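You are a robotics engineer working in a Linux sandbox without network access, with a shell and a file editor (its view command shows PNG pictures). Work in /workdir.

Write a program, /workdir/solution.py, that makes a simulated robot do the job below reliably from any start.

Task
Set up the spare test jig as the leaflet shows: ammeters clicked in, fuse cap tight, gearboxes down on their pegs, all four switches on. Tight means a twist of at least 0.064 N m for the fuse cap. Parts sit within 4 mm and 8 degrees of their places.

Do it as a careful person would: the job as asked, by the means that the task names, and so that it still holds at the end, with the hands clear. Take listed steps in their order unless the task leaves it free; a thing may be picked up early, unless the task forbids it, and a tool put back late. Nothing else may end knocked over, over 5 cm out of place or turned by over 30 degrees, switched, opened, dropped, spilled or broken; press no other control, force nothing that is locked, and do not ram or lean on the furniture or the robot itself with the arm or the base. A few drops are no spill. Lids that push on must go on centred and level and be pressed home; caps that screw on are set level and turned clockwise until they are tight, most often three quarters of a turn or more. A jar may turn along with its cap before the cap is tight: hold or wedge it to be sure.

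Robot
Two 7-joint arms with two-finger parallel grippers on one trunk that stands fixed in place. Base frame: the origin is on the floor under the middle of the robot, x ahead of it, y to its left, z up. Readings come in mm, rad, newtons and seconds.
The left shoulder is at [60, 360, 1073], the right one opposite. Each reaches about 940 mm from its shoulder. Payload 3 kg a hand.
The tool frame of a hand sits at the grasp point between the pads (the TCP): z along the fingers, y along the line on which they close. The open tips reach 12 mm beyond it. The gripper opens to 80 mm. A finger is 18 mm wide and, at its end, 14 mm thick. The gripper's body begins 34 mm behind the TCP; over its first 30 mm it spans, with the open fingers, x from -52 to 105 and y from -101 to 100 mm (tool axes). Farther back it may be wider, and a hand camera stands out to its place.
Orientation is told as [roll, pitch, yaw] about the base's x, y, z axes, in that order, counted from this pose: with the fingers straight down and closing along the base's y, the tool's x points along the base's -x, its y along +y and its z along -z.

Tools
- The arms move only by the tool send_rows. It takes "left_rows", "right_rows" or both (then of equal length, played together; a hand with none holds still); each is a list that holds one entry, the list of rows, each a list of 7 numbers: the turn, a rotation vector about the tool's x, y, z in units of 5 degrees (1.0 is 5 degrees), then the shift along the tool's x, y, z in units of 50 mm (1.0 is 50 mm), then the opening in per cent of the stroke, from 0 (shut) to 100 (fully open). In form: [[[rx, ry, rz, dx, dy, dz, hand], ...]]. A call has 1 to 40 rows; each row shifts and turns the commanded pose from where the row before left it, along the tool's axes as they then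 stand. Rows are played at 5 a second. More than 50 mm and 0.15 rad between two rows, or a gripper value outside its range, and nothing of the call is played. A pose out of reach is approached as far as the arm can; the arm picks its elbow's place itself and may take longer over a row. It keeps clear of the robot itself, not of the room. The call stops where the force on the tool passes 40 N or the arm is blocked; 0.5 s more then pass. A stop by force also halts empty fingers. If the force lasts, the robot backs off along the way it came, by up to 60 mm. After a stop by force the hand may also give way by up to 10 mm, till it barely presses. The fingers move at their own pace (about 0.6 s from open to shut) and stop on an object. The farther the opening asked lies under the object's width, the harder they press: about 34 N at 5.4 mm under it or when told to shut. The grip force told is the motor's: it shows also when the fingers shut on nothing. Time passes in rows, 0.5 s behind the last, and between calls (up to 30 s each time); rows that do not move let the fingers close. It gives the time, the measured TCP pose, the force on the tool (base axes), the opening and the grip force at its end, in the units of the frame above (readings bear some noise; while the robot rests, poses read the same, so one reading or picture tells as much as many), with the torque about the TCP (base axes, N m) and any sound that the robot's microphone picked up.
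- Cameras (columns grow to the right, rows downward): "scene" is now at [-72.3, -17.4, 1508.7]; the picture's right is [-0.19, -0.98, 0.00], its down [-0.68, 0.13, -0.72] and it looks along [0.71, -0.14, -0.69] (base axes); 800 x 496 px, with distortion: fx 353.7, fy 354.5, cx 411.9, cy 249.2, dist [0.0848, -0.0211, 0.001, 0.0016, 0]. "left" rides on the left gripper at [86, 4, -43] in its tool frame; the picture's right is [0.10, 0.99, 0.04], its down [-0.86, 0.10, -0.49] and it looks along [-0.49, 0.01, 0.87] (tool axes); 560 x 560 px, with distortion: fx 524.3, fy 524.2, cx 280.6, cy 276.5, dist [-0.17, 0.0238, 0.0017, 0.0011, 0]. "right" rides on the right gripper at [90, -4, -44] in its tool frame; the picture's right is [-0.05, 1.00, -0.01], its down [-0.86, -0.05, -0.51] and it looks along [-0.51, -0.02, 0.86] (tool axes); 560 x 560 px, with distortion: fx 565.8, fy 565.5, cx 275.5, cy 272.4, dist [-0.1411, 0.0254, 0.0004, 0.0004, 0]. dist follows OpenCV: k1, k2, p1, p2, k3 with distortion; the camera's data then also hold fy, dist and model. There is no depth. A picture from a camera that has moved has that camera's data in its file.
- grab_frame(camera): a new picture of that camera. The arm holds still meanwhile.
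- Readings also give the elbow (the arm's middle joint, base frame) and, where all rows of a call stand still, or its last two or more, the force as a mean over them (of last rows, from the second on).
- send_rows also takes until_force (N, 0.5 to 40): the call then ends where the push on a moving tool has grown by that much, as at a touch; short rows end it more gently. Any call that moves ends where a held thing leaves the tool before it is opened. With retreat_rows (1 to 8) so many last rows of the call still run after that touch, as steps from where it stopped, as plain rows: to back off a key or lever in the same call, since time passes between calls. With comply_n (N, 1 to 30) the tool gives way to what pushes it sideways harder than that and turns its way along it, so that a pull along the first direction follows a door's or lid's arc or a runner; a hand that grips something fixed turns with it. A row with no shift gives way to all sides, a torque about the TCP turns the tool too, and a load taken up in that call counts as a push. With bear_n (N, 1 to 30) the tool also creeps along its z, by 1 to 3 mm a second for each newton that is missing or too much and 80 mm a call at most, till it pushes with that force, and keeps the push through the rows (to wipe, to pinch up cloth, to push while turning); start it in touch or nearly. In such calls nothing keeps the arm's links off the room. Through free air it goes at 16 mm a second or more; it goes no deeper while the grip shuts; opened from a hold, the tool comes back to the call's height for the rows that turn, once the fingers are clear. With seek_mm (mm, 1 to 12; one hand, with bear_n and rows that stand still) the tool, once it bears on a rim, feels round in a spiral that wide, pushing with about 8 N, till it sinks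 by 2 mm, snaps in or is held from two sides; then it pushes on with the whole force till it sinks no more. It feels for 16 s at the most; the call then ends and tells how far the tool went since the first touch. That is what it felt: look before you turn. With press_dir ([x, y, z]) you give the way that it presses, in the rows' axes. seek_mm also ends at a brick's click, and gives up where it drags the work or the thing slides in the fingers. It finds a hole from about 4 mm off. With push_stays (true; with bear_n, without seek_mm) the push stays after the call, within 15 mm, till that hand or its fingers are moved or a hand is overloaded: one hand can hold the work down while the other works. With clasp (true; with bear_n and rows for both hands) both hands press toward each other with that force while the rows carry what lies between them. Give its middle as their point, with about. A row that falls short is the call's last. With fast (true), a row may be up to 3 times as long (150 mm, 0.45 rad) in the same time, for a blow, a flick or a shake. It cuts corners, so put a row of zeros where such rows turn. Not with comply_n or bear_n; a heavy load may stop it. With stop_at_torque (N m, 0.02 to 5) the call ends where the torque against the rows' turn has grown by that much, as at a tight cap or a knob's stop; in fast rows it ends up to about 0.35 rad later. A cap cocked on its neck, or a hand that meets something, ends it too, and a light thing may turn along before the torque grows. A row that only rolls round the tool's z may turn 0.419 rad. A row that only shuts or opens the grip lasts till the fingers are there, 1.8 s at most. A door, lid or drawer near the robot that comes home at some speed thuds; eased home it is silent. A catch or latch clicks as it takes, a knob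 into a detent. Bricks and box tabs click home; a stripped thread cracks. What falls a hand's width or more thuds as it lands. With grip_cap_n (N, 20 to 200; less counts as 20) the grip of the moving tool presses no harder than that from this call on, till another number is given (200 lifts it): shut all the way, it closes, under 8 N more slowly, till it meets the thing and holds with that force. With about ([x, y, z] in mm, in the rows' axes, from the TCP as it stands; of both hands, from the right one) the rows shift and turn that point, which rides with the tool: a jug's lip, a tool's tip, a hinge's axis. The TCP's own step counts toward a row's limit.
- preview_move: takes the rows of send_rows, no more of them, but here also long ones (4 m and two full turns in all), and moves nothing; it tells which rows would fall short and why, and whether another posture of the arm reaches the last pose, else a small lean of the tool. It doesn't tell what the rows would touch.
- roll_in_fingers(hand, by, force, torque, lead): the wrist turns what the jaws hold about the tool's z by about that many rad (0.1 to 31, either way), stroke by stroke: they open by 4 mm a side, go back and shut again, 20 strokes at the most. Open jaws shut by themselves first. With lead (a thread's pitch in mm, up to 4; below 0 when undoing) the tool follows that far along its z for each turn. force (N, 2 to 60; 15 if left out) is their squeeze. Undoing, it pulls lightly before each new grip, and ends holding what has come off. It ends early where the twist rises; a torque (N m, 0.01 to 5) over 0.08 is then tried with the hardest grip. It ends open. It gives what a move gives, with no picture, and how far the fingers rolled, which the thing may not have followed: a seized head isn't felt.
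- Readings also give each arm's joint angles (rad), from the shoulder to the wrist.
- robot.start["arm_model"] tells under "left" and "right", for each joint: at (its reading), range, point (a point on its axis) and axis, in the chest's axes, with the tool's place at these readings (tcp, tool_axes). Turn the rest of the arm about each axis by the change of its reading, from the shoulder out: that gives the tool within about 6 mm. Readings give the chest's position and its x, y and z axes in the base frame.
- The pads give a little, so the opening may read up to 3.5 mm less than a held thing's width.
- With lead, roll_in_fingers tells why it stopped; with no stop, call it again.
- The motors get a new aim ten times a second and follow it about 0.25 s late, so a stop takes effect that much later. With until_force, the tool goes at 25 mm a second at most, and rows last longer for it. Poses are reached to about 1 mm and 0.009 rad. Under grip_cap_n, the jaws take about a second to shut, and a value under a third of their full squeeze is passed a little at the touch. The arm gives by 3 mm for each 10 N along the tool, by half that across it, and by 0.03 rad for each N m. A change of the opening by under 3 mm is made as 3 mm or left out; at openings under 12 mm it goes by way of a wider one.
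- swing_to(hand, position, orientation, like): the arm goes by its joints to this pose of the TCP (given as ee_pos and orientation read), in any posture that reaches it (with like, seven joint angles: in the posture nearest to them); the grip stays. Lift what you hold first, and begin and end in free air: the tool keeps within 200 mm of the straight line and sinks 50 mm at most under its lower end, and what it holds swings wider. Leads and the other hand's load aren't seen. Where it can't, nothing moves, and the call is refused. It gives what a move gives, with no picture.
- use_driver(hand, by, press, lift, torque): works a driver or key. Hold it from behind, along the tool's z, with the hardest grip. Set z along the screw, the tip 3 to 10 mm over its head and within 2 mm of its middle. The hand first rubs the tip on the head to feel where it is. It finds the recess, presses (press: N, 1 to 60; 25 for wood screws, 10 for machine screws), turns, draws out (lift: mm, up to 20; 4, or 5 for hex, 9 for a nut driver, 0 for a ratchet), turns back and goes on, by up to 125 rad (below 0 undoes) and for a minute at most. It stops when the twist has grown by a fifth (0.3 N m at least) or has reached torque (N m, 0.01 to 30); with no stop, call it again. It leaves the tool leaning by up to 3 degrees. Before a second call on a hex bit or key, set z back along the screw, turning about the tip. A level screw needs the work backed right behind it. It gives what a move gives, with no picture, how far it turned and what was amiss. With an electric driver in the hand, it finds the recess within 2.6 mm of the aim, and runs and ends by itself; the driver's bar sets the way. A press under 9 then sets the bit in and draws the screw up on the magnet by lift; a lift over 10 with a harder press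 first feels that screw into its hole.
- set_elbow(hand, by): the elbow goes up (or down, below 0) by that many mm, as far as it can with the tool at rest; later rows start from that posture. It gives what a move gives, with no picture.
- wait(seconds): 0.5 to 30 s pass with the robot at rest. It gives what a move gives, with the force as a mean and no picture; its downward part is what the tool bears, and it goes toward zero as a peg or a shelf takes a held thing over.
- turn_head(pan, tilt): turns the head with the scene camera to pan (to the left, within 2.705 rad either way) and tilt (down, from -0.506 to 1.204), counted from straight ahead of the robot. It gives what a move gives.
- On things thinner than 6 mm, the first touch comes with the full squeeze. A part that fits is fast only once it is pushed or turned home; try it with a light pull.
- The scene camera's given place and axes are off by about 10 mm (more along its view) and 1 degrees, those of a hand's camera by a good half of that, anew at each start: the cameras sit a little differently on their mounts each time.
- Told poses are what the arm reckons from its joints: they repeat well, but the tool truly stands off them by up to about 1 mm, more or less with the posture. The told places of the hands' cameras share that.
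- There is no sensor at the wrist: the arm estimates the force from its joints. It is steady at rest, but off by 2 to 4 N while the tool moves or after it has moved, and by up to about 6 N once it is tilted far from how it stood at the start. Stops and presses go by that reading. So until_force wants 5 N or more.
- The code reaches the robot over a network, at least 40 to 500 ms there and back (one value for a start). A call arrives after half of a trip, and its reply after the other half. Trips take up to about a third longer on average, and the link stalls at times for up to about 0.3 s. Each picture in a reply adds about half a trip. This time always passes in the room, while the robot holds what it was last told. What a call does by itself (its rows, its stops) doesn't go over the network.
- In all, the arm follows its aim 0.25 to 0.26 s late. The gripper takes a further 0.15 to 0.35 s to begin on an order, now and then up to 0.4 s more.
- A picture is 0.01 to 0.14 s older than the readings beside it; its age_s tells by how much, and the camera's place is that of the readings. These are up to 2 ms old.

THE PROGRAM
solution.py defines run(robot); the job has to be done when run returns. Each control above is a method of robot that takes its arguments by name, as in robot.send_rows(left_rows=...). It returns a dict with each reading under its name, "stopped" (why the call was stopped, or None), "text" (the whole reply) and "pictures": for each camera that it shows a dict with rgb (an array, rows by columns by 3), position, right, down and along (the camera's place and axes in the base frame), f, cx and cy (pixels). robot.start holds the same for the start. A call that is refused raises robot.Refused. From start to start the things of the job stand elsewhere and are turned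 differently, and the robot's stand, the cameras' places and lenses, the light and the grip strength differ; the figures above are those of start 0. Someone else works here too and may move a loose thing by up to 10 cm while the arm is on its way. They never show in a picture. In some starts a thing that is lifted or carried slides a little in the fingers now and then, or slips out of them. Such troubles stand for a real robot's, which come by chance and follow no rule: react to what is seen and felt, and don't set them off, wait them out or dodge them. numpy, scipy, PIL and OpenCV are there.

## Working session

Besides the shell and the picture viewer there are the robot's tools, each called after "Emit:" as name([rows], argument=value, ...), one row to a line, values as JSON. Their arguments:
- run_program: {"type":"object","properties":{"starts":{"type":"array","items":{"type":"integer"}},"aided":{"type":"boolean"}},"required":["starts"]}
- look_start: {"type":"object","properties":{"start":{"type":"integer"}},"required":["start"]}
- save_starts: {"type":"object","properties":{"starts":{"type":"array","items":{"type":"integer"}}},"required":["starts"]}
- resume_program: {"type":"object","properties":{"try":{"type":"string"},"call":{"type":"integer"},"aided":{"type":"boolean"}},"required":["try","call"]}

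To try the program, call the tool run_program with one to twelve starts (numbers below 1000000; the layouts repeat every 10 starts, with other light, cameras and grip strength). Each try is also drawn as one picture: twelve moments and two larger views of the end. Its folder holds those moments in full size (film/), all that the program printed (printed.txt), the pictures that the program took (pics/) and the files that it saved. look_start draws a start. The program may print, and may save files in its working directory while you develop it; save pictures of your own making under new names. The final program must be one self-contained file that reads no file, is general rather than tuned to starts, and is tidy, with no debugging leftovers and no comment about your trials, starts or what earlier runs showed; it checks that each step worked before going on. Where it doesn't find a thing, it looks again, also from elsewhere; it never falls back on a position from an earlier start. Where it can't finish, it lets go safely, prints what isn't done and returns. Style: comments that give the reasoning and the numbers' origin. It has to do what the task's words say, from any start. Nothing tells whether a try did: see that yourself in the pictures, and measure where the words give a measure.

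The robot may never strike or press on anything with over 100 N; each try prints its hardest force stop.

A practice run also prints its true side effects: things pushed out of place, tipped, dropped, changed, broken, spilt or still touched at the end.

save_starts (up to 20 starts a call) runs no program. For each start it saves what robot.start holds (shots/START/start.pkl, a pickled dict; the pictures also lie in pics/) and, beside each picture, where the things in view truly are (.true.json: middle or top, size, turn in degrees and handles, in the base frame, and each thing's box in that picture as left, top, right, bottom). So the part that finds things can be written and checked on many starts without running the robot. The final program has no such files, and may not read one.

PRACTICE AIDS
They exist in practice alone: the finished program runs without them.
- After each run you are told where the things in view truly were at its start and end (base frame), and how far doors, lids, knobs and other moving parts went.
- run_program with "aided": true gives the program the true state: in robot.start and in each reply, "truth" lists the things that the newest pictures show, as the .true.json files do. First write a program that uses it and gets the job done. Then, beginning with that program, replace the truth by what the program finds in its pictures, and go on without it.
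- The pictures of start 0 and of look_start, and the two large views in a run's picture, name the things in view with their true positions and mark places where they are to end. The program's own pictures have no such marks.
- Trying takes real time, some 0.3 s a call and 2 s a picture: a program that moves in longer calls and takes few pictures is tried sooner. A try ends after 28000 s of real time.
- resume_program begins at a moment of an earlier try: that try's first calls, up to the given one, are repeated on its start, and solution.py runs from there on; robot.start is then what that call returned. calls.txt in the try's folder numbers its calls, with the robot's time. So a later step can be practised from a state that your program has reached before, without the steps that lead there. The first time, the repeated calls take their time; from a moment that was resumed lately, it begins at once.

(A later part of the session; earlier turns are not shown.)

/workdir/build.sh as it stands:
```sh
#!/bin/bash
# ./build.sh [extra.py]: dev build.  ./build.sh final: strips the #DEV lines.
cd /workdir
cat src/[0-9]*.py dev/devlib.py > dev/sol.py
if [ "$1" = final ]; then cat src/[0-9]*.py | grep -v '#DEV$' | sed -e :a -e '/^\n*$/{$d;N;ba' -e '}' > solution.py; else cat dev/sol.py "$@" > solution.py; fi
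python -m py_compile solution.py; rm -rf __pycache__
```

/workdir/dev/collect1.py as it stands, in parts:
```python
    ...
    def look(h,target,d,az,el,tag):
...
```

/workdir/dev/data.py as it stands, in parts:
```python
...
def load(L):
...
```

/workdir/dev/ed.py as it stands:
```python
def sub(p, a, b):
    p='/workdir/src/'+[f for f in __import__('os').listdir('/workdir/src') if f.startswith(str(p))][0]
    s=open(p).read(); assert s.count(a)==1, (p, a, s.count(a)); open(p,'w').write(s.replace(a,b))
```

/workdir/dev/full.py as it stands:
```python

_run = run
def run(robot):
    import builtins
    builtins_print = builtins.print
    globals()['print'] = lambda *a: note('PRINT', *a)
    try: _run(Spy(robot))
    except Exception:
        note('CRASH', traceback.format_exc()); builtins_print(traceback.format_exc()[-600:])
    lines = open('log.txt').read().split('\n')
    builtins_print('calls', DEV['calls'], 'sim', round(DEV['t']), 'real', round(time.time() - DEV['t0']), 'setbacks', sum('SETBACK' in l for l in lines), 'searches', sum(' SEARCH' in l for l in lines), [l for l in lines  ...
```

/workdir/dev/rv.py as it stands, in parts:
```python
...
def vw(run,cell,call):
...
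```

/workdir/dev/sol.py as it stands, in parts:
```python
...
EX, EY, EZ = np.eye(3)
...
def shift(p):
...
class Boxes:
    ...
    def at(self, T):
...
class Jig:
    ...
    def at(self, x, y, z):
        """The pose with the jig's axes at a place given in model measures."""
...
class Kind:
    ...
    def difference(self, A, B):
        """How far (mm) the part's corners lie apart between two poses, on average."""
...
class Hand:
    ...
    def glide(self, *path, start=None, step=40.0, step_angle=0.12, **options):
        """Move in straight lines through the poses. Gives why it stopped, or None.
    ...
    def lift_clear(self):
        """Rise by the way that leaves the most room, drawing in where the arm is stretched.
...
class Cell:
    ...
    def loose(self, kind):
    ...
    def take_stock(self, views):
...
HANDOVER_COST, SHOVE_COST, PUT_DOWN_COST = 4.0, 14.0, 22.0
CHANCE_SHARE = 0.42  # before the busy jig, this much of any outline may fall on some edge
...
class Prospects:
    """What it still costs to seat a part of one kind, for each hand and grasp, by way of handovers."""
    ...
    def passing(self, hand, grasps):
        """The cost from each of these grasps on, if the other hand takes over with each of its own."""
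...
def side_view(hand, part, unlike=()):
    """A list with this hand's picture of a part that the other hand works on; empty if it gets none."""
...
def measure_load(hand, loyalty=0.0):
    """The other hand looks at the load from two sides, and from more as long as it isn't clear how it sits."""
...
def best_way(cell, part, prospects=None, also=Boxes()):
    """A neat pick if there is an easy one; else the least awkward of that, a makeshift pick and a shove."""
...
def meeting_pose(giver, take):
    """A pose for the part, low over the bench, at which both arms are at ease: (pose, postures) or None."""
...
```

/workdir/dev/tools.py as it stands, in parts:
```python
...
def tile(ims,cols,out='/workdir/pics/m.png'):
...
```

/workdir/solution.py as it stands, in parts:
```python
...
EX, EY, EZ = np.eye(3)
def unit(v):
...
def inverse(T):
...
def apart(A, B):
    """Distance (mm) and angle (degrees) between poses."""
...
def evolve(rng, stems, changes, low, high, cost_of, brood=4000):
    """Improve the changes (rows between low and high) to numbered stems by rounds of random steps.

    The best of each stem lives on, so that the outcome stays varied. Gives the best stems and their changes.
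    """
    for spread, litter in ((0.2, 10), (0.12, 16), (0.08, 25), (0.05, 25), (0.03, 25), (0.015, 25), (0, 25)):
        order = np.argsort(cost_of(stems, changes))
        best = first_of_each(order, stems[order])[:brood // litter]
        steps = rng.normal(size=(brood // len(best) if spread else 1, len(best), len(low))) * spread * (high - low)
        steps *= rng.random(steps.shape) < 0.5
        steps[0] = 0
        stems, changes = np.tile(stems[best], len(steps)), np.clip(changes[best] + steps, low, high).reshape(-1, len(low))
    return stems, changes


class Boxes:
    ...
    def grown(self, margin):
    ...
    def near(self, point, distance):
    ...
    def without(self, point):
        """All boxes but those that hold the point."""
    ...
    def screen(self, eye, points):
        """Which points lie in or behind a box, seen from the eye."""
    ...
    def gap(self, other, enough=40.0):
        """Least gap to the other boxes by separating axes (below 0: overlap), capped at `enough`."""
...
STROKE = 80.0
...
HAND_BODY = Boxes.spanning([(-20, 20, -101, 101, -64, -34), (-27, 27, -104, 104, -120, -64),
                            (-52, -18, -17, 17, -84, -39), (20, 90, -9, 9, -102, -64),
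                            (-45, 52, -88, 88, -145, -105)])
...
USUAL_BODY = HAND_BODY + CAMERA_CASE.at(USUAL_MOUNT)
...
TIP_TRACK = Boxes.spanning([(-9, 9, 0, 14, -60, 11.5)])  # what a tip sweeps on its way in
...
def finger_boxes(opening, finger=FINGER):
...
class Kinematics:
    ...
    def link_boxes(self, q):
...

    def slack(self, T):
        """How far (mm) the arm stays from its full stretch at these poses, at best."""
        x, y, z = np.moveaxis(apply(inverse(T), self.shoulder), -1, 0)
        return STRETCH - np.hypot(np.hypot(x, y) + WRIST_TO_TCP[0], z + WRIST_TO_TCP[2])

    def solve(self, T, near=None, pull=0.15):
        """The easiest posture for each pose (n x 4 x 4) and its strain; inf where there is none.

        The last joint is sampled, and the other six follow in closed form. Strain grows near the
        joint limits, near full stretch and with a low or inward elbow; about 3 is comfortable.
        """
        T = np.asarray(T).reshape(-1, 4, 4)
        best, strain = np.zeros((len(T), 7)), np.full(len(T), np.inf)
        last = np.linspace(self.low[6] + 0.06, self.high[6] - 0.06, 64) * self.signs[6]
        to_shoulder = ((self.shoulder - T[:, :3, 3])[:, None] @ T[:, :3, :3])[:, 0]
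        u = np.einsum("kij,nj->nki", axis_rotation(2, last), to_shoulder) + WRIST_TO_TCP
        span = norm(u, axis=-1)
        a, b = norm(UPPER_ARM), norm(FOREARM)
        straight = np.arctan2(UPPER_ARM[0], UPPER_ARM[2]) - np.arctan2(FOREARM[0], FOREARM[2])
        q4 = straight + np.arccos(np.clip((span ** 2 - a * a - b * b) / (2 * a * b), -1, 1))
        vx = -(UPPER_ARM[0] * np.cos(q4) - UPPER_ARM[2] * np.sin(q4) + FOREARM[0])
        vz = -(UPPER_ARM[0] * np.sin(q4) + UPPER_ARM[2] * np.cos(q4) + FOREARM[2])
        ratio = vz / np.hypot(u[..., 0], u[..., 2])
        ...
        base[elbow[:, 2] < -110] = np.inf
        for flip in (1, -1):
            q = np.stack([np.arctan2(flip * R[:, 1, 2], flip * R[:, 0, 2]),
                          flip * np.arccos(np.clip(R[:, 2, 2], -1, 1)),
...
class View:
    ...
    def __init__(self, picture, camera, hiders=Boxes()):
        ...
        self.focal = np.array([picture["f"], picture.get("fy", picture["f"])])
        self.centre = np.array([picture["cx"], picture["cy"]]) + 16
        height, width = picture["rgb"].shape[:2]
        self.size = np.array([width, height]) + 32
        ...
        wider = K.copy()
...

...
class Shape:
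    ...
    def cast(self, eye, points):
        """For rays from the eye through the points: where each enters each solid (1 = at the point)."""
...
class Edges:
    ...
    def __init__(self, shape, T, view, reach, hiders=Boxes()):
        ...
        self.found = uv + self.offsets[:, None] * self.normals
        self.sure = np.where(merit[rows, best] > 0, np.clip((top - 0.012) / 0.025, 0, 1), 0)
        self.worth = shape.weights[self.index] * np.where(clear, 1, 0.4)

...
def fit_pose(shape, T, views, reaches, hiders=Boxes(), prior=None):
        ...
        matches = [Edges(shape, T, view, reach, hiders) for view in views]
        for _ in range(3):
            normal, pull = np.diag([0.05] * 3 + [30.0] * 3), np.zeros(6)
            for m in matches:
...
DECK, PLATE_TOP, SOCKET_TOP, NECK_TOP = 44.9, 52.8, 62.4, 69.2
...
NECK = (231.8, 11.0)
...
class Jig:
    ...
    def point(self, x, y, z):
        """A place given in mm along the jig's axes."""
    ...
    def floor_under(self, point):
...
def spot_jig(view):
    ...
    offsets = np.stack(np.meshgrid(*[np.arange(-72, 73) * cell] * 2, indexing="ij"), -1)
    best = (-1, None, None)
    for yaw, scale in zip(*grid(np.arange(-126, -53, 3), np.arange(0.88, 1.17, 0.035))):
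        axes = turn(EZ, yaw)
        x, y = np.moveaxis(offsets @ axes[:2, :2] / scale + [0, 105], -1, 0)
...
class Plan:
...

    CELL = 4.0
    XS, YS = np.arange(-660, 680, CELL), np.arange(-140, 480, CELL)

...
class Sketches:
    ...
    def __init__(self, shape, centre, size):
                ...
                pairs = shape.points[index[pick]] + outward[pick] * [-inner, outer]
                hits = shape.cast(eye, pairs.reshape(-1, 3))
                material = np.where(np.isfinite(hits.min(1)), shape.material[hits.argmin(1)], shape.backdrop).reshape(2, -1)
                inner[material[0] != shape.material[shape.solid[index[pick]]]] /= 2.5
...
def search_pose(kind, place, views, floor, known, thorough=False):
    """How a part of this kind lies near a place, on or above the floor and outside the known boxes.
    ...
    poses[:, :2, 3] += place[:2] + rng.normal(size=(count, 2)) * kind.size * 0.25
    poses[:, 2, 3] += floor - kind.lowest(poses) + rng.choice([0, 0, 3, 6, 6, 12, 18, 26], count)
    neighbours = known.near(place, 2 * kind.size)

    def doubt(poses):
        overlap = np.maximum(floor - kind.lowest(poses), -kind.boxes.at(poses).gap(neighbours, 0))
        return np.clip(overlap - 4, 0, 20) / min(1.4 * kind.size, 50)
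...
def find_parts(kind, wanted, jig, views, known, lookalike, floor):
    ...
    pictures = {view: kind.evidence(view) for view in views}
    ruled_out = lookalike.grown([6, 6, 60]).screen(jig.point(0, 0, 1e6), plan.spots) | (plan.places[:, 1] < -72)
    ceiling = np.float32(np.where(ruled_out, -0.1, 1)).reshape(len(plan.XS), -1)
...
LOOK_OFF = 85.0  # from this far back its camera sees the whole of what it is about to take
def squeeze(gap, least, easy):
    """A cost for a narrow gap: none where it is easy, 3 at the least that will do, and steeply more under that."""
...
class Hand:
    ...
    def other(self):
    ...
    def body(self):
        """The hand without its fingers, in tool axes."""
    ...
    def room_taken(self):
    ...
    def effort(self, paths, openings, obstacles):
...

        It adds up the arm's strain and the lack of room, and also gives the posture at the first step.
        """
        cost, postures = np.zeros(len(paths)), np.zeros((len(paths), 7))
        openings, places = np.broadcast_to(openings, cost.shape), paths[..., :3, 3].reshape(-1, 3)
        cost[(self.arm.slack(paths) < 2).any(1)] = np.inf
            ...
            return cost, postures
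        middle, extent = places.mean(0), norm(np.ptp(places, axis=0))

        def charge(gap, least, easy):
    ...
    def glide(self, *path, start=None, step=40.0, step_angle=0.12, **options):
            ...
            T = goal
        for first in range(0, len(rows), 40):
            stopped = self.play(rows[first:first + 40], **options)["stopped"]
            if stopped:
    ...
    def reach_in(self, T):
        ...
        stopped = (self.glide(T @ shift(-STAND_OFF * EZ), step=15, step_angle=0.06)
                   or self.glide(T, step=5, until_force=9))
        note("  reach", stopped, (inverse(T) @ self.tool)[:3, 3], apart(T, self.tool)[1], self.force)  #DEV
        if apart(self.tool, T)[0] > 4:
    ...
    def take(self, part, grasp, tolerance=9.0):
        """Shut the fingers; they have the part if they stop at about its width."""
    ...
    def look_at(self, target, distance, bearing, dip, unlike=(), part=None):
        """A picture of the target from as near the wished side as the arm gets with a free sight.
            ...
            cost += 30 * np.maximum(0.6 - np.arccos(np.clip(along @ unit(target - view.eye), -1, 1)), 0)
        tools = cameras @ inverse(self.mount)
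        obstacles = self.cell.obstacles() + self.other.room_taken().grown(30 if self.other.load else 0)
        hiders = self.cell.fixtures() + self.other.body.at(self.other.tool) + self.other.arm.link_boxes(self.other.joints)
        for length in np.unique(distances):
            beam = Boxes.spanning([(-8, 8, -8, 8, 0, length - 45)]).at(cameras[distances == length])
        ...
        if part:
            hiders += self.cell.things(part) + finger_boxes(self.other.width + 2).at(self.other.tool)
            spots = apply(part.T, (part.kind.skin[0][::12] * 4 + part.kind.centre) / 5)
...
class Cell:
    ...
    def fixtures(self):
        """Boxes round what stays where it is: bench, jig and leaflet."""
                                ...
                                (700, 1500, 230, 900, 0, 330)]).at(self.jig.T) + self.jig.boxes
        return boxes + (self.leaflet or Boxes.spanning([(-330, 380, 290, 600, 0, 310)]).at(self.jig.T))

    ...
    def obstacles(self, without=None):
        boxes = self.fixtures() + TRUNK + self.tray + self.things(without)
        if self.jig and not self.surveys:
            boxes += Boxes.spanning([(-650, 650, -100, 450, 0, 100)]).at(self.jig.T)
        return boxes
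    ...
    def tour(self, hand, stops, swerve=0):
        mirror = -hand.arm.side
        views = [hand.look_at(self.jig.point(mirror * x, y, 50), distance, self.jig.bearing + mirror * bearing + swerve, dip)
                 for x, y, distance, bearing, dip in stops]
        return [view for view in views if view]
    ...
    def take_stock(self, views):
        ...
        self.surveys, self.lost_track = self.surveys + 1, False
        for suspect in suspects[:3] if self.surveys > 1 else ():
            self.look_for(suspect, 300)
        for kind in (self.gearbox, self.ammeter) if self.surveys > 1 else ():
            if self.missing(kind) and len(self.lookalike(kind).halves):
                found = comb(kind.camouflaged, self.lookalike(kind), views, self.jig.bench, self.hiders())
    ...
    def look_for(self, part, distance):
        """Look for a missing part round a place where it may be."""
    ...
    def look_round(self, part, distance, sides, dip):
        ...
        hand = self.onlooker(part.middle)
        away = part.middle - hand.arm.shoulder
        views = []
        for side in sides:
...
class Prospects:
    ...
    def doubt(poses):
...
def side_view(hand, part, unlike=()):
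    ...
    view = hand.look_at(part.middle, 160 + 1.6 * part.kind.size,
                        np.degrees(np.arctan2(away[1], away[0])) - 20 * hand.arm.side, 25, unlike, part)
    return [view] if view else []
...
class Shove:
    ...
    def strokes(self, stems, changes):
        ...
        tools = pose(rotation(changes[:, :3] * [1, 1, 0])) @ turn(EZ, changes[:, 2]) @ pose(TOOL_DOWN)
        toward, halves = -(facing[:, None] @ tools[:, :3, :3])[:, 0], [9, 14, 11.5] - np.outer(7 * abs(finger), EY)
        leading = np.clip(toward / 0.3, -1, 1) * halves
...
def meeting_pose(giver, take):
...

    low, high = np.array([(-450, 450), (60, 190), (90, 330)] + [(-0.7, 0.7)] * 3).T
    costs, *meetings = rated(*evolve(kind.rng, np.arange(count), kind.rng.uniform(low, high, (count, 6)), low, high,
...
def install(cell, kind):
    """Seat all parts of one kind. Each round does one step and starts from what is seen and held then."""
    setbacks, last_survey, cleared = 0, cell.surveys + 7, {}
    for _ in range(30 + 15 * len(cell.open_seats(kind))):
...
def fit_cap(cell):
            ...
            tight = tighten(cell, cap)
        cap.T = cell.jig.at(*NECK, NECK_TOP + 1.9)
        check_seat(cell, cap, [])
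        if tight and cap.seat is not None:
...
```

```bash
cd /workdir/dev && grep -n "loyalty \* (share" ../src/70_moving.py; python - <<'E'
from ed import sub
sub(70, "            if other_share > share + loyalty * (share > 0.42):", "            if other_share > max(share, CHANCE_SHARE) + loyalty:")
sub(70, "    clear = share > 0.42 + min(", "    clear = share > CHANCE_SHARE + min(")
sub(70, "HANDOVER_COST, SHOVE_COST, PUT_DOWN_COST = 4.0, 14.0, 22.0\n", "HANDOVER_COST, SHOVE_COST, PUT_DOWN_COST = 4.0, 14.0, 22.0\nCHANCE_SHARE = 0.42  # before the busy jig, this much of any outline may fall on some edge\n")
sub(80, '''        hand.glide(shift(height * EZ) @ hand.tool, step=6)
''', '''        hand.glide(shift(height * EZ) @ hand.tool, step=6)
        measure_load(hand)
''')
sub(50, "for height in (110, 170, 210)]", "for height in (110, 170, 210, 245)]")
sub(46, "np.arange(-600, 620, CELL)", "np.arange(-660, 680, CELL)")
E
cd .. && ./build.sh dev/full.py && cd dev && cat > t_stock.py <<'E'
from rv import *
import sol, time
sol.note = lambda *a: None
for run in sys.argv[1:]:
    cps=sorted(int(os.path.basename(f)[2:-4]) for f in glob.glob(f'/workdir/runs/{run}/cp*.pkl'))
    cell=at(run,cps[0]); old=cell.parts; flat=(cell.leaflet,cell.holder,cell.tray)
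    g=[int(l.split()[0]) for l in open(f'/workdir/runs/{run}/calls.txt') if 'grab_frame' in l]
    views=[vw(run,cell,c) for c in g[1:] if c<=cps[0]]
    cell.parts=[]; cell.surveys=0; cell.leaflet=None; t=time.time()
    cell.take_stock(views)
    d=[min([p.kind.difference(p.T,q.T) for q in cell.parts if q.kind is p.kind]+[99]) for p in old]
    print(run,len(views),'old',len(old),'new',len(cell.parts),np.round(d,1),[round(float(norm(a.poses[0,:3,3]-b.poses[0,:3,3]))) for a,b in zip(flat,(cell.leaflet,cell.holder,cell.tray))],round(time.time()-t),flush=True)
E
(OMP_NUM_THREADS=1 timeout 560 python t_stock.py 038_start142 038_start144 038_start145 038_start146 033_start121 > /tmp/m0.txt 2>&1 &  OMP_NUM_THREADS=1 timeout 560 python t_stock.py 038_start147 038_start148 038_start150 038_start153 036_start129 > /tmp/m1.txt 2>&1; wait); cat /tmp/m0.txt /tmp/m1.txt
```

```text
118:            if other_share > share + loyalty * (share > 0.42):
038_start142 20 old 9 new 9 [0.3 3.7 0.7 0.  0.  1.2 0.2 2.4 0. ] [0, 0, 0] 24
038_start144 20 old 9 new 9 [0.3 0.3 1.  1.3 0.2 0.  0.5 0.  0. ] [6, 0, 0] 13
038_start145 20 old 9 new 9 [0.  0.7 0.  0.5 0.  1.2 1.7 0.5 0. ] [6, 0, 0] 14
038_start146 20 old 9 new 9 [0.4 0.  0.  2.1 0.  0.5 0.  0.  0. ] [7, 0, 0] 12
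033_start121 20 old 9 new 9 [0.  0.9 0.3 0.  1.2 2.6 1.1 0.  0. ] [0, 0, 4] 14
038_start147 20 old 9 new 9 [0.6 0.  0.7 0.3 0.  0.1 0.1 0.  0.2] [0, 0, 0] 11
038_start148 20 old 9 new 9 [0.4 0.3 0.  0.  0.8 0.  0.3 0.  0. ] [0, 0, 0] 15
038_start150 20 old 9 new 9 [1.  0.2 0.  1.4 0.  0.  0.  0.  0. ] [2, 0, 0] 15
038_start153 20 old 9 new 9 [0.6 0.1 1.  0.1 0.8 0.1 0.2 0.1 0. ] [0, 0, 0] 19
036_start129 20 old 9 new 9 [0.  0.  0.  0.1 0.  0.  0.8 0.9 0.1] [0, 0, 0] 16
```

```bash
cd /workdir; cd dev && (timeout 400 python t_risk.py 036_start129 036_start127 | grep -E "gea|MEAN"); cd ..; for f in src/*.py; do grep -v '#DEV$' $f | awk -v f=$f 'length>120 {print f": "$0}'; done; ./build.sh final; python - <<'E'
import ast,re,collections
src=open('solution.py').read(); t=ast.parse(src)
names=set()
for n in ast.walk(t):
    if isinstance(n,(ast.FunctionDef,ast.ClassDef)): names.add(n.name)
    if isinstance(n,ast.Attribute) and isinstance(n.ctx,ast.Store): names.add(n.attr)
for n in t.body:
    if isinstance(n,ast.Assign):
        for x in ast.walk(n.targets[0]):
            if isinstance(x,ast.Name): names.add(x.id)
    if isinstance(n,(ast.Import,ast.ImportFrom)):
        for a in n.names: names.add(a.asname or a.name)
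loads={n.id for n in ast.walk(t) if isinstance(n,ast.Name) and isinstance(n.ctx,ast.Load)}|{n.attr for n in ast.walk(t) if isinstance(n,ast.Attribute) and isinstance(n.ctx,ast.Load)}
print('unused', sorted(x for x in names-loads if not x.startswith('__')))
for f in ast.walk(t):
    if isinstance(f,ast.FunctionDef):
        st={n.id for n in ast.walk(f) if isinstance(n,ast.Name) and isinstance(n.ctx,ast.Store)}|{a.arg for a in f.args.args}
        ld={n.id for n in ast.walk(f) if isinstance(n,ast.Name) and isinstance(n.ctx,ast.Load)}
        u=st-ld-{'_','self'}
        if u: print(f.name,u)
E
```

```text
129 385 gea l legs 2 len 311 zmax 245 y -20 108 end [-154.  108.  182.] risk 1.9 1s
129 414 gea l legs 3 len 505 zmax 245 y 14 108 end [-49. 108. 182.] risk 3.3 1s
129 446 gea l legs 3 len 639 zmax 245 y 100 159 end [ 56. 108. 182.] risk 4.3 1s
129 482 gea l legs 3 len 287 zmax 245 y 96 169 end [-96.  96. 218.] risk 1.8 3s
129 494 gea r legs 3 len 340 zmax 261 y 91 109 end [162. 108. 182.] risk 2.9 1s
127 472 gea l legs 3 len 263 zmax 210 y -29 103 end [-148.  103.  175.] risk 1.2 1s
127 505 gea l legs 3 len 515 zmax 245 y 100 133 end [-47. 103. 175.] risk 2.8 2s
127 515 gea l legs 2 len 207 zmax 208 y 95 140 end [ -6. 123. 191.] risk 1.2 3s
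127 531 gea r legs 1 len 23 zmax 184 y 89 107 end [-237.   89.  184.] risk 0.1 2s
127 544 gea l legs 5 len 289 zmax 245 y 91 105 end [-47. 103. 175.] risk 2.0 2s
127 635 gea l legs 3 len 576 zmax 211 y 86 271 end [-78.  86. 211.] risk 2.4 4s
127 647 gea r legs 2 len 175 zmax 245 y 85 103 end [155. 103. 175.] risk 1.2 1s
127 683 gea l legs 2 len 299 zmax 194 y 92 277 end [-249.   92.  182.] risk 2.7 3s
127 697 gea r legs 2 len 140 zmax 245 y 95 104 end [-192.   99.  245.] risk 1.0 3s
127 708 gea l legs 4 len 336 zmax 260 y 72 103 end [ 54. 103. 175.] risk 2.7 1s
MEAN [  1.76 323.94 221.93  76.78]
src/10_geometry.py:         stems, changes = np.tile(stems[best], len(steps)), np.clip(changes[best] + steps, low, high).reshape(-1, len(low))
src/20_arm.py: WRIST_LINKS = Boxes.spanning([(-44, 44, -44, 44, -290, -140), (40, 138, -55, 55, -237, -177), (40, 118, -55, 55, -257, -157)])
src/46_finding.py:                 material = np.where(np.isfinite(hits.min(1)), shape.material[hits.argmin(1)], shape.backdrop).reshape(2, -1)
src/47_kinds.py:         low, high = np.array([(-6, 6), (-10, 10), (-14, 2), (-skew_x, skew_x), (-0.1, 0.1), (-skew_z, skew_z), (2, 26)]).T
src/47_kinds.py:         flaws = [1.7 - clearance, 1 - finger_boxes(openings, TIP_TRACK).at(entries).gap(self.boxes, 1), 4 - 4 * cover / self.least_cover,
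src/47_kinds.py:                  3 - HAND_BODY.at(entries).gap(self.boxes, 3), -2 - finger_boxes(neat.widths).at(poses).gap(self.boxes, 0)]
src/50_hand.py:             cost[ok] += weight * charge(self.body.at(paths[ok, step]).gap(obstacles.near(middle, extent + 200), 15), 3, 15)
src/50_hand.py:         rises = 65 * unit([EZ, EZ - T[:3, 2], -T[:3, 2], EZ + 0.3 * inward, *(EZ + 0.4 * np.r_[T[:3, :2].T, -T[:3, :2].T])])
src/50_hand.py:         ways = np.concatenate([np.linspace(0, slips, 5, axis=1), np.linspace(slips + rises / 10, slips + rises, 7, axis=1)], 1)
src/50_hand.py:         hiders = self.cell.fixtures() + self.other.body.at(self.other.tool) + self.other.arm.link_boxes(self.other.joints)
src/50_hand.py:             cost += 20 * np.array([hiders.screen(target - distance * sight, spots).mean() for sight in sights])[which.ravel()]
src/60_cell.py:         views = [hand.look_at(self.jig.point(mirror * x, y, 50), distance, self.jig.bearing + mirror * bearing + swerve, dip)
src/60_cell.py:             view = hand.look_at(part.middle, distance, np.degrees(np.arctan2(away[1], away[0])) + side, dip, views, part)
src/60_cell.py:                     T, sure = max((T, sure), search_pose(kind, part.middle, chosen, self.jig.floor_under(part.middle), hiders),
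src/70_moving.py:         self.values = {hand: np.r_[self.values[hand], np.minimum(via[hand], direct[hand][spread])] for hand in cell.hands}
src/70_moving.py:             slides = kind.rng.normal(size=(count, 6)) * [7, 1, 7, wobble, 0.4, wobble] * kind.rng.uniform(0.2, 1.5, (count, 1))
src/70_moving.py:         cost += squeeze(finger_boxes(openings).at(T).gap(near, 5), 1.3, 5) + squeeze(USUAL_BODY.at(T).gap(near, 15), 4, 15)
src/70_moving.py:         tools = shift(self.spots[spot] + back * facing) @ tools @ shift(-leading - np.outer(finger * (STROKE / 2 + 7), EY))
src/70_moving.py:                  + 3 * ~self.on_top[spot] + 4 * self.off_line[way, spot] + 3 * norm(changes[:, :2], axis=1) + abs(finger))
src/70_moving.py:         costs[(np.minimum(giver.arm.slack(gives), taker.arm.slack(takes)) < 25) | (kind.boxes.at(poses).gap(obstacles) < 15)] = np.inf
src/70_moving.py:                                         (taker, takes[:, None] @ shift(np.outer((0, -LOOK_OFF), EZ)), take.openings, q_take)):
src/85_finishing.py:     hand, k, posture = easiest(cell, paths, 0, cell.obstacles().without(spot[:3, 3]), abs(yaws) / 6 + abs(leans - 35) / 15)
unused ['run']
```

```bash
cd /workdir && cp -r src dev/src_before_tidy && cd dev && python - <<'E'
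from ed import sub
# --- geometry
sub(10, '''        stems, changes = np.tile(stems[best], len(steps)), np.clip(changes[best] + steps, low, high).reshape(-1, len(low))
''', '''        stems = np.tile(stems[best], len(steps))
        changes = np.clip(changes[best] + steps, low, high).reshape(-1, len(low))
''')
sub(10, "        steps[0] = 0\n", "        steps[0] = 0  # the parent stays in the race\n")
# --- arm
sub(20, '''(40, 138, -55, 55, -237, -177), (40, 118''', '''(40, 138, -55, 55, -237, -177),
                              (40, 118''')
sub(20, '''        to_shoulder = (''', '''        # The shoulder as seen from the wrist: its distance gives the elbow's bend, its direction joints 5 and 6.
        to_shoulder = (''')
sub(20, '''        for flip in (1, -1):
''', '''        for flip in (1, -1):  # the shoulder's three joints give the upper arm's turn R in two ways
''')
# --- vision
sub(30, '''        self.centre = np.array([picture["cx"], picture["cy"]]) + 16
''', '''        self.centre = np.array([picture["cx"], picture["cy"]]) + 16  # a border for what is bent outward
''')
sub(30, '''        self.sure = np.where(''', '''        # Grain alone makes slopes of about 0.01 a pixel; three times that is a real edge.
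        self.sure = np.where(''')
sub(30, '''        for _ in range(3):
            normal, pull''', '''        for _ in range(3):  # damped Gauss-Newton steps, in which edges far off count little
            normal, pull''')
# --- jig
sub(45, '''    best = (-1, None, None)
''', '''    best = (-1, None, None)
    # It faces the robot to within 36 degrees, and its bays are 88 to 116 mm apart.
''')
# --- finding
sub(46, '''    CELL = 4.0
''', '''    CELL = 4.0  # the cap, the smallest part, still covers five cells; the bench is 1.2 m wide
''')
sub(46, '''                material = np.where(np.isfinite(hits.min(1)), shape.material[hits.argmin(1)], shape.backdrop).reshape(2, -1)
''', '''                material = np.where(np.isfinite(hits.min(2)), shape.material[hits.argmin(2)], shape.backdrop)
''')
sub(46, "hits = shape.cast(eye, pairs.reshape(-1, 3))\n", "hits = shape.cast(eye, pairs.reshape(-1, 3)).reshape(2, self.PAIRS, -1)\n")
sub(46, '''    poses[:, 2, 3] += floor''', '''    # It may lie on the floor itself, or be raised by the tray, the holder's board and rails, or another part.
    poses[:, 2, 3] += floor''')
sub(46, '''    ruled_out = ''', '''    # Colour tells nothing on the lookalike, nor before the bench's front edge, where the dark floor shows.
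    ruled_out = ''')
# --- kinds
sub(47, '''        low, high = np.array([(-6, 6), (-10, 10), (-14, 2), (-skew_x, skew_x), (-0.1, 0.1), (-skew_z, skew_z), (2, 26)]).T
''', '''        low, high = np.array([(-6, 6), (-10, 10), (-14, 2),
                              (-skew_x, skew_x), (-0.1, 0.1), (-skew_z, skew_z), (2, 26)]).T
''')
sub(47, '''        flaws = [1.7 - clearance, 1 - finger_boxes(openings, TIP_TRACK).at(entries).gap(self.boxes, 1), 4 - 4 * cover / self.least_cover,
                 3 - HAND_BODY.at(entries).gap(self.boxes, 3), -2 - finger_boxes(neat.widths).at(poses).gap(self.boxes, 0)]
''', '''        flaws = [1.7 - clearance,  # the arm's 1 mm and the pictures' error together
                 1 - finger_boxes(openings, TIP_TRACK).at(entries).gap(self.boxes, 1),
                 4 - 4 * cover / self.least_cover,
                 3 - HAND_BODY.at(entries).gap(self.boxes, 3),
                 -2 - finger_boxes(neat.widths).at(poses).gap(self.boxes, 0)]  # shut pads give by up to 2 mm
''')
# --- hand
sub(50, '''        It adds up the arm's strain and the lack of room, and also gives the posture at the first step.
''', '''        It adds up the arm's strain and the lack of room, and also gives the posture at the first step.
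        The fingers need the 1 mm to which poses are reached; the palm and the links, whose boxes are
        coarser, need 3 and 10.
''')
sub(50, '''        middle, extent = places.mean(0), norm(np.ptp(places, axis=0))
''', '''        by_fingers, by_palm = (obstacles.near(places.mean(0), norm(np.ptp(places, axis=0)) + size)
                               for size in (90, 200))
''')
sub(50, '''.at(paths[ok, step]).gap(
                obstacles.near(middle, extent + 90), 5), 1, 5)''', '''.at(paths[ok, step]).gap(by_fingers, 5), 1, 5)''')
sub(50, "gap(obstacles.near(middle, extent + 200), 15)", "gap(by_palm, 15)")
sub(50, '''        rises = 65 * unit([EZ, EZ - T[:3, 2], -T[:3, 2], EZ + 0.3 * inward, *(EZ + 0.4 * np.r_[T[:3, :2].T, -T[:3, :2].T])])
''', '''        sideways = np.r_[T[:3, :2].T, -T[:3, :2].T]
        rises = 65 * unit([EZ, EZ - T[:3, 2], -T[:3, 2], EZ + 0.3 * inward, *(EZ + 0.4 * sideways)])
''')
sub(50, '''np.linspace(0, slips, 5, axis=1), np.linspace(''', '''np.linspace(0, slips, 5, axis=1),
                               np.linspace(''')
sub(50, '''        tools = cameras @ inverse(self.mount)
        obstacles = self.cell.obstacles() + self.other.room_taken().grown(30 if self.other.load else 0)
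        hiders = self.cell.fixtures() + self.other.body.at(self.other.tool) + self.other.arm.link_boxes(self.other.joints)
''', '''        tools, other = cameras @ inverse(self.mount), self.other
        obstacles = self.cell.obstacles() + other.room_taken().grown(30 if other.load else 0)
        hiders = self.cell.fixtures() + other.body.at(other.tool) + other.arm.link_boxes(other.joints)
''')
sub(50, "finger_boxes(self.other.width + 2).at(self.other.tool)", "finger_boxes(other.width + 2).at(other.tool)")
sub(50, '''            cost += 20 * np.array([hiders.screen(target - distance * sight, spots).mean() for sight in sights])[which.ravel()]
''', '''            hidden = np.array([hiders.screen(target - distance * sight, spots).mean() for sight in sights])
            cost += 20 * hidden[which.ravel()]
''')
sub(50, "self.glide(T, step=5, until_force=9))\n", "self.glide(T, step=5, until_force=9))  # clear of the force reading's error of up to 6 N\n")
sub(50, "        for first in range(0, len(rows), 40):\n", "        for first in range(0, len(rows), 40):  # the most rows that a call takes\n")
# --- cell
sub(60, '''        mirror = -hand.arm.side
        views = [hand.look_at(self.jig.point(mirror * x, y, 50), distance, self.jig.bearing + mirror * bearing + swerve, dip)
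''', '''        mirror, ahead = -hand.arm.side, self.jig.bearing + swerve
        views = [hand.look_at(self.jig.point(mirror * x, y, 50), distance, ahead + mirror * bearing, dip)
''')
sub(20, '''    def slack(self, T):''', '''    def bearing(self, point):
        """The direction about z in which a point lies from the shoulder."""
        x, y, _ = point - self.shoulder
        return np.degrees(np.arctan2(y, x))

    def slack(self, T):''')
sub(60, '''        away = part.middle - hand.arm.shoulder
''', '')
sub(60, "np.degrees(np.arctan2(away[1], away[0])) + side", "hand.arm.bearing(part.middle) + side")
sub(70, '''    away = part.middle - hand.arm.shoulder
''', '')
sub(70, "np.degrees(np.arctan2(away[1], away[0])) - 20", "hand.arm.bearing(part.middle) - 20")
sub(60, '''                    T, sure = max((T, sure), search_pose(kind, part.middle, chosen, self.jig.floor_under(part.middle), hiders),
                                  key=lambda fit: fit[1])
''', '''                    searched = search_pose(kind, part.middle, chosen, self.jig.floor_under(part.middle), hiders)
                    T, sure = max((T, sure), searched, key=lambda fit: fit[1])
''')
sub(60, '''        if self.jig and not self.surveys:
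''', '''        if self.jig and not self.surveys:  # till the parts are found, one may stand anywhere
''')
sub(60, '''        return boxes + (self.leaflet or''', '''        # Till the leaflet is found, the whole strip behind the jig is kept clear of.
        return boxes + (self.leaflet or''')
sub(60, '''        for suspect in suspects[:3] if self.surveys > 1 else ():
            self.look_for(suspect, 300)
        for kind in (self.gearbox, self.ammeter) if self.surveys > 1 else ():
''', '''        if self.surveys == 1:
            return  # a part that is missing at first may show up as the others are taken away
        for suspect in suspects[:3]:
            self.look_for(suspect, 300)
        for kind in (self.gearbox, self.ammeter):
''')
# --- moving
sub(70, "direct[hand][spread])] for hand in cell.hands}", "direct[hand][spread])]\n                       for hand in cell.hands}")
sub(70, '''            slides = kind.rng.normal(size=(count, 6)) * [7, 1, 7, wobble, 0.4, wobble] * kind.rng.uniform(0.2, 1.5, (count, 1))
''', '''            spread = [7, 1, 7, wobble, 0.4, wobble]  # it can slide and turn along the pads, but hardly across them
            slides = kind.rng.normal(size=(count, 6)) * spread * kind.rng.uniform(0.2, 1.5, (count, 1))
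''')
sub(70, '''        cost += squeeze(finger_boxes(openings).at(T).gap(near, 5), 1.3, 5) + squeeze(USUAL_BODY.at(T).gap(near, 15), 4, 15)
''', '''        cost += squeeze(finger_boxes(openings).at(T).gap(near, 5), 1.3, 5)
        cost += squeeze(USUAL_BODY.at(T).gap(near, 15), 4, 15)
''')
sub(70, '''        tools = shift(self.spots[spot] + back * facing) @ tools @ shift(-leading - np.outer(finger * (STROKE / 2 + 7), EY))
''', '''        tips = np.outer(finger * (STROKE / 2 + 7), EY)
        tools = shift(self.spots[spot] + back * facing) @ tools @ shift(-leading - tips)
''')
sub(70, '''        toward, halves = -(''', '''        # A tip is 18 mm wide and 14 thick, and reaches 11.5 beyond the TCP; finger 0 stands for both, shut.
        toward, halves = -(''')
sub(70, '''4 * self.off_line[way, spot] + 3 * norm(''', '''4 * self.off_line[way, spot]
                 + 3 * norm(''')
sub(70, '''        costs[(np.minimum(giver.arm.slack(gives), taker.arm.slack(takes)) < 25) | (kind.boxes.at(poses).gap(obstacles) < 15)] = np.inf
''', '''        costs[np.minimum(giver.arm.slack(gives), taker.arm.slack(takes)) < 25] = np.inf
        costs[kind.boxes.at(poses).gap(obstacles) < 15] = np.inf
        approaches = takes[:, None] @ shift(np.outer((0, -LOOK_OFF), EZ))
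''')
sub(70, "(taker, takes[:, None] @ shift(np.outer((0, -LOOK_OFF), EZ)), take.openings", "(taker, approaches, take.openings")
sub(70, '''    low, high = np.array([(-450, 450)''', '''    # Along the whole jig and its sides, midway between its front and back, and turned by up to 0.7 rad.
    low, high = np.array([(-450, 450)''')
sub(70, '''    def doubt(poses):
        boxes = kind.boxes.at(poses)''', '''    def doubt(poses):  # the part has to touch the pads and to lie between them
        boxes = kind.boxes.at(poses)''')
# --- seating and finishing
sub(80, '''    for _ in range(3):
        hand.glide(shift(-(hand.tool''', '''    for _ in range(3):  # the seats leave about 1 mm of play; a part that stops on the rim feels for its hole
        hand.glide(shift(-(hand.tool''')
sub(80, '''    setbacks, last_survey, cleared''', '''    # A part takes two to four steps, so these limits leave ample room for setbacks.
    setbacks, last_survey, cleared''')
sub(85, '''cell.obstacles().without(spot[:3, 3]), abs(yaws)''', '''cell.obstacles().without(spot[:3, 3]),
                               abs(yaws)''')
sub(85, "        cap.T = cell.jig.at(*NECK, NECK_TOP + 1.9)\n", "        cap.T = cell.jig.at(*NECK, NECK_TOP + 1.9)  # the thread's end\n")
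E
cd .. && ./build.sh final && awk 'length>120' solution.py; python - <<'E'
import re
s=open('/workdir/solution.py').read()
print([m.group(0).count('\n') for m in re.finditer(r'\n+(?=# -{75}\n# [A-Z])', s)], len(re.findall(r'\n{4,}', s)), len(re.findall(r' +\n', s)))
E
grep -n -i -E "trial|start [0-9]|earlier|run[s]? show|layout|practice|debug" solution.py
```

```text
[3, 3, 3, 3, 2, 4, 3, 2, 3, 2, 3, 3, 3] 1 0
982:    """From many guesses to the best pose, by random trials that narrow in. doubt(poses) is taken off their rating."""
```

```bash
cd /workdir && python - <<'E'
import glob
for f in glob.glob('src/[0-9]*.py'):
    s=open(f).read().strip('\n').replace('by random trials that narrow in','by random steps that narrow in'); open(f,'w').write(s+'\n\n\n')
E
cat > dev/t_same.py <<'E'
from rv import *
import sol, time
sol.note = lambda *a: None
class Done(Exception): pass
for run,c in (('038_start153',46),('036_start129',466)):
    cell=at(run,c)
    kind = cell.ammeter if c<100 else cell.gearbox
    print(np.round(kind.sketches.probes.sum(),2), np.round(kind.sketches.steps.sum(),3))
    for p in cell.loose(kind)[-2:]:
        w=best_way(cell,p,Prospects(cell,kind)); print(type(w).__name__, round(float(w.effort),4))
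    h=cell.hands[1]
    def travel(T,q=None): print('look',T[:3,3].round(2)); raise Done()
    h.travel=travel
    try: side_view(h, cell.parts[5])
    except Done: pass
cell=at('036_start129',482); h=cell.carrier; P=Prospects(cell,h.load.kind); k=P.passing(h,h.grasp)[0].argmin()
print(meeting_pose(h,P.takes[h.other][k])[0][:3,3].round(2))
def glide(*a,**k): print('lift',a[-1][:3,3].round(2))
h.glide=glide; h.lift_clear()
E
cd dev; cat src_before_tidy/[0-9]*.py devlib.py > sol.py; python t_same.py > /tmp/a.txt 2>&1; cd ..; ./build.sh final; cd dev; python t_same.py > /tmp/b.txt 2>&1; diff /tmp/a.txt /tmp/b.txt && echo SAME; cat /tmp/b.txt
python - <<'E'
from rv import *
for run in ('038_start142','038_start145','038_start147','038_start153','038_start148'):
    cell=at(run,46); g=[int(l.split()[0]) for l in open(f'/workdir/runs/{run}/calls.txt') if 'grab_frame' in l]
    out=[]
    for c in (g[1],g[11]):
        v=vw(run,cell,c); b=v.look[...,0]; s=(b[:,2:]-b[:,:-2])/2; m=abs(cv2.blur(b,(25,25))[:,1:-1]-1)<0.08
        out.append(round(float(1.48*np.median(abs(s[m]))),4))
    print(run,'slope sigma',out)
E
```

```text
SAME
690005.4 4923.852
Pick 20.6695
Pick 29.9418
look [ 627.31 -371.94  875.98]
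1.415933e+06 11511.089
Pick 11.8932
[729.34  93.54 935.49]
lift [841.7 209.5 950.9]
038_start142 slope sigma [0.0057, 0.0037]
038_start145 slope sigma [0.0049, 0.0052]
038_start147 slope sigma [0.0049, 0.0053]
038_start153 slope sigma [0.005, 0.0048]
038_start148 slope sigma [0.0066, 0.0043]
```

```bash
cd /workdir/dev && python -c "
from ed import sub
sub(30,'slopes of about 0.01','slopes of up to about 0.01')" && cd .. && ./build.sh final && cp solution.py dev/final_039.py && wc solution.py && grep -c -E "note\(|show\(|checkpoint|DEV|open\(|pickle|truth" solution.py; tail -5 solution.py
```

```text
  2654  16986 137250 solution.py
0
            steps.pop(0)
    except TROUBLES as setback:
        print(f"Giving up: {setback}. Not done: {', '.join(name for name, _ in steps)}.")
    finally:
        stand_back(cell)
```

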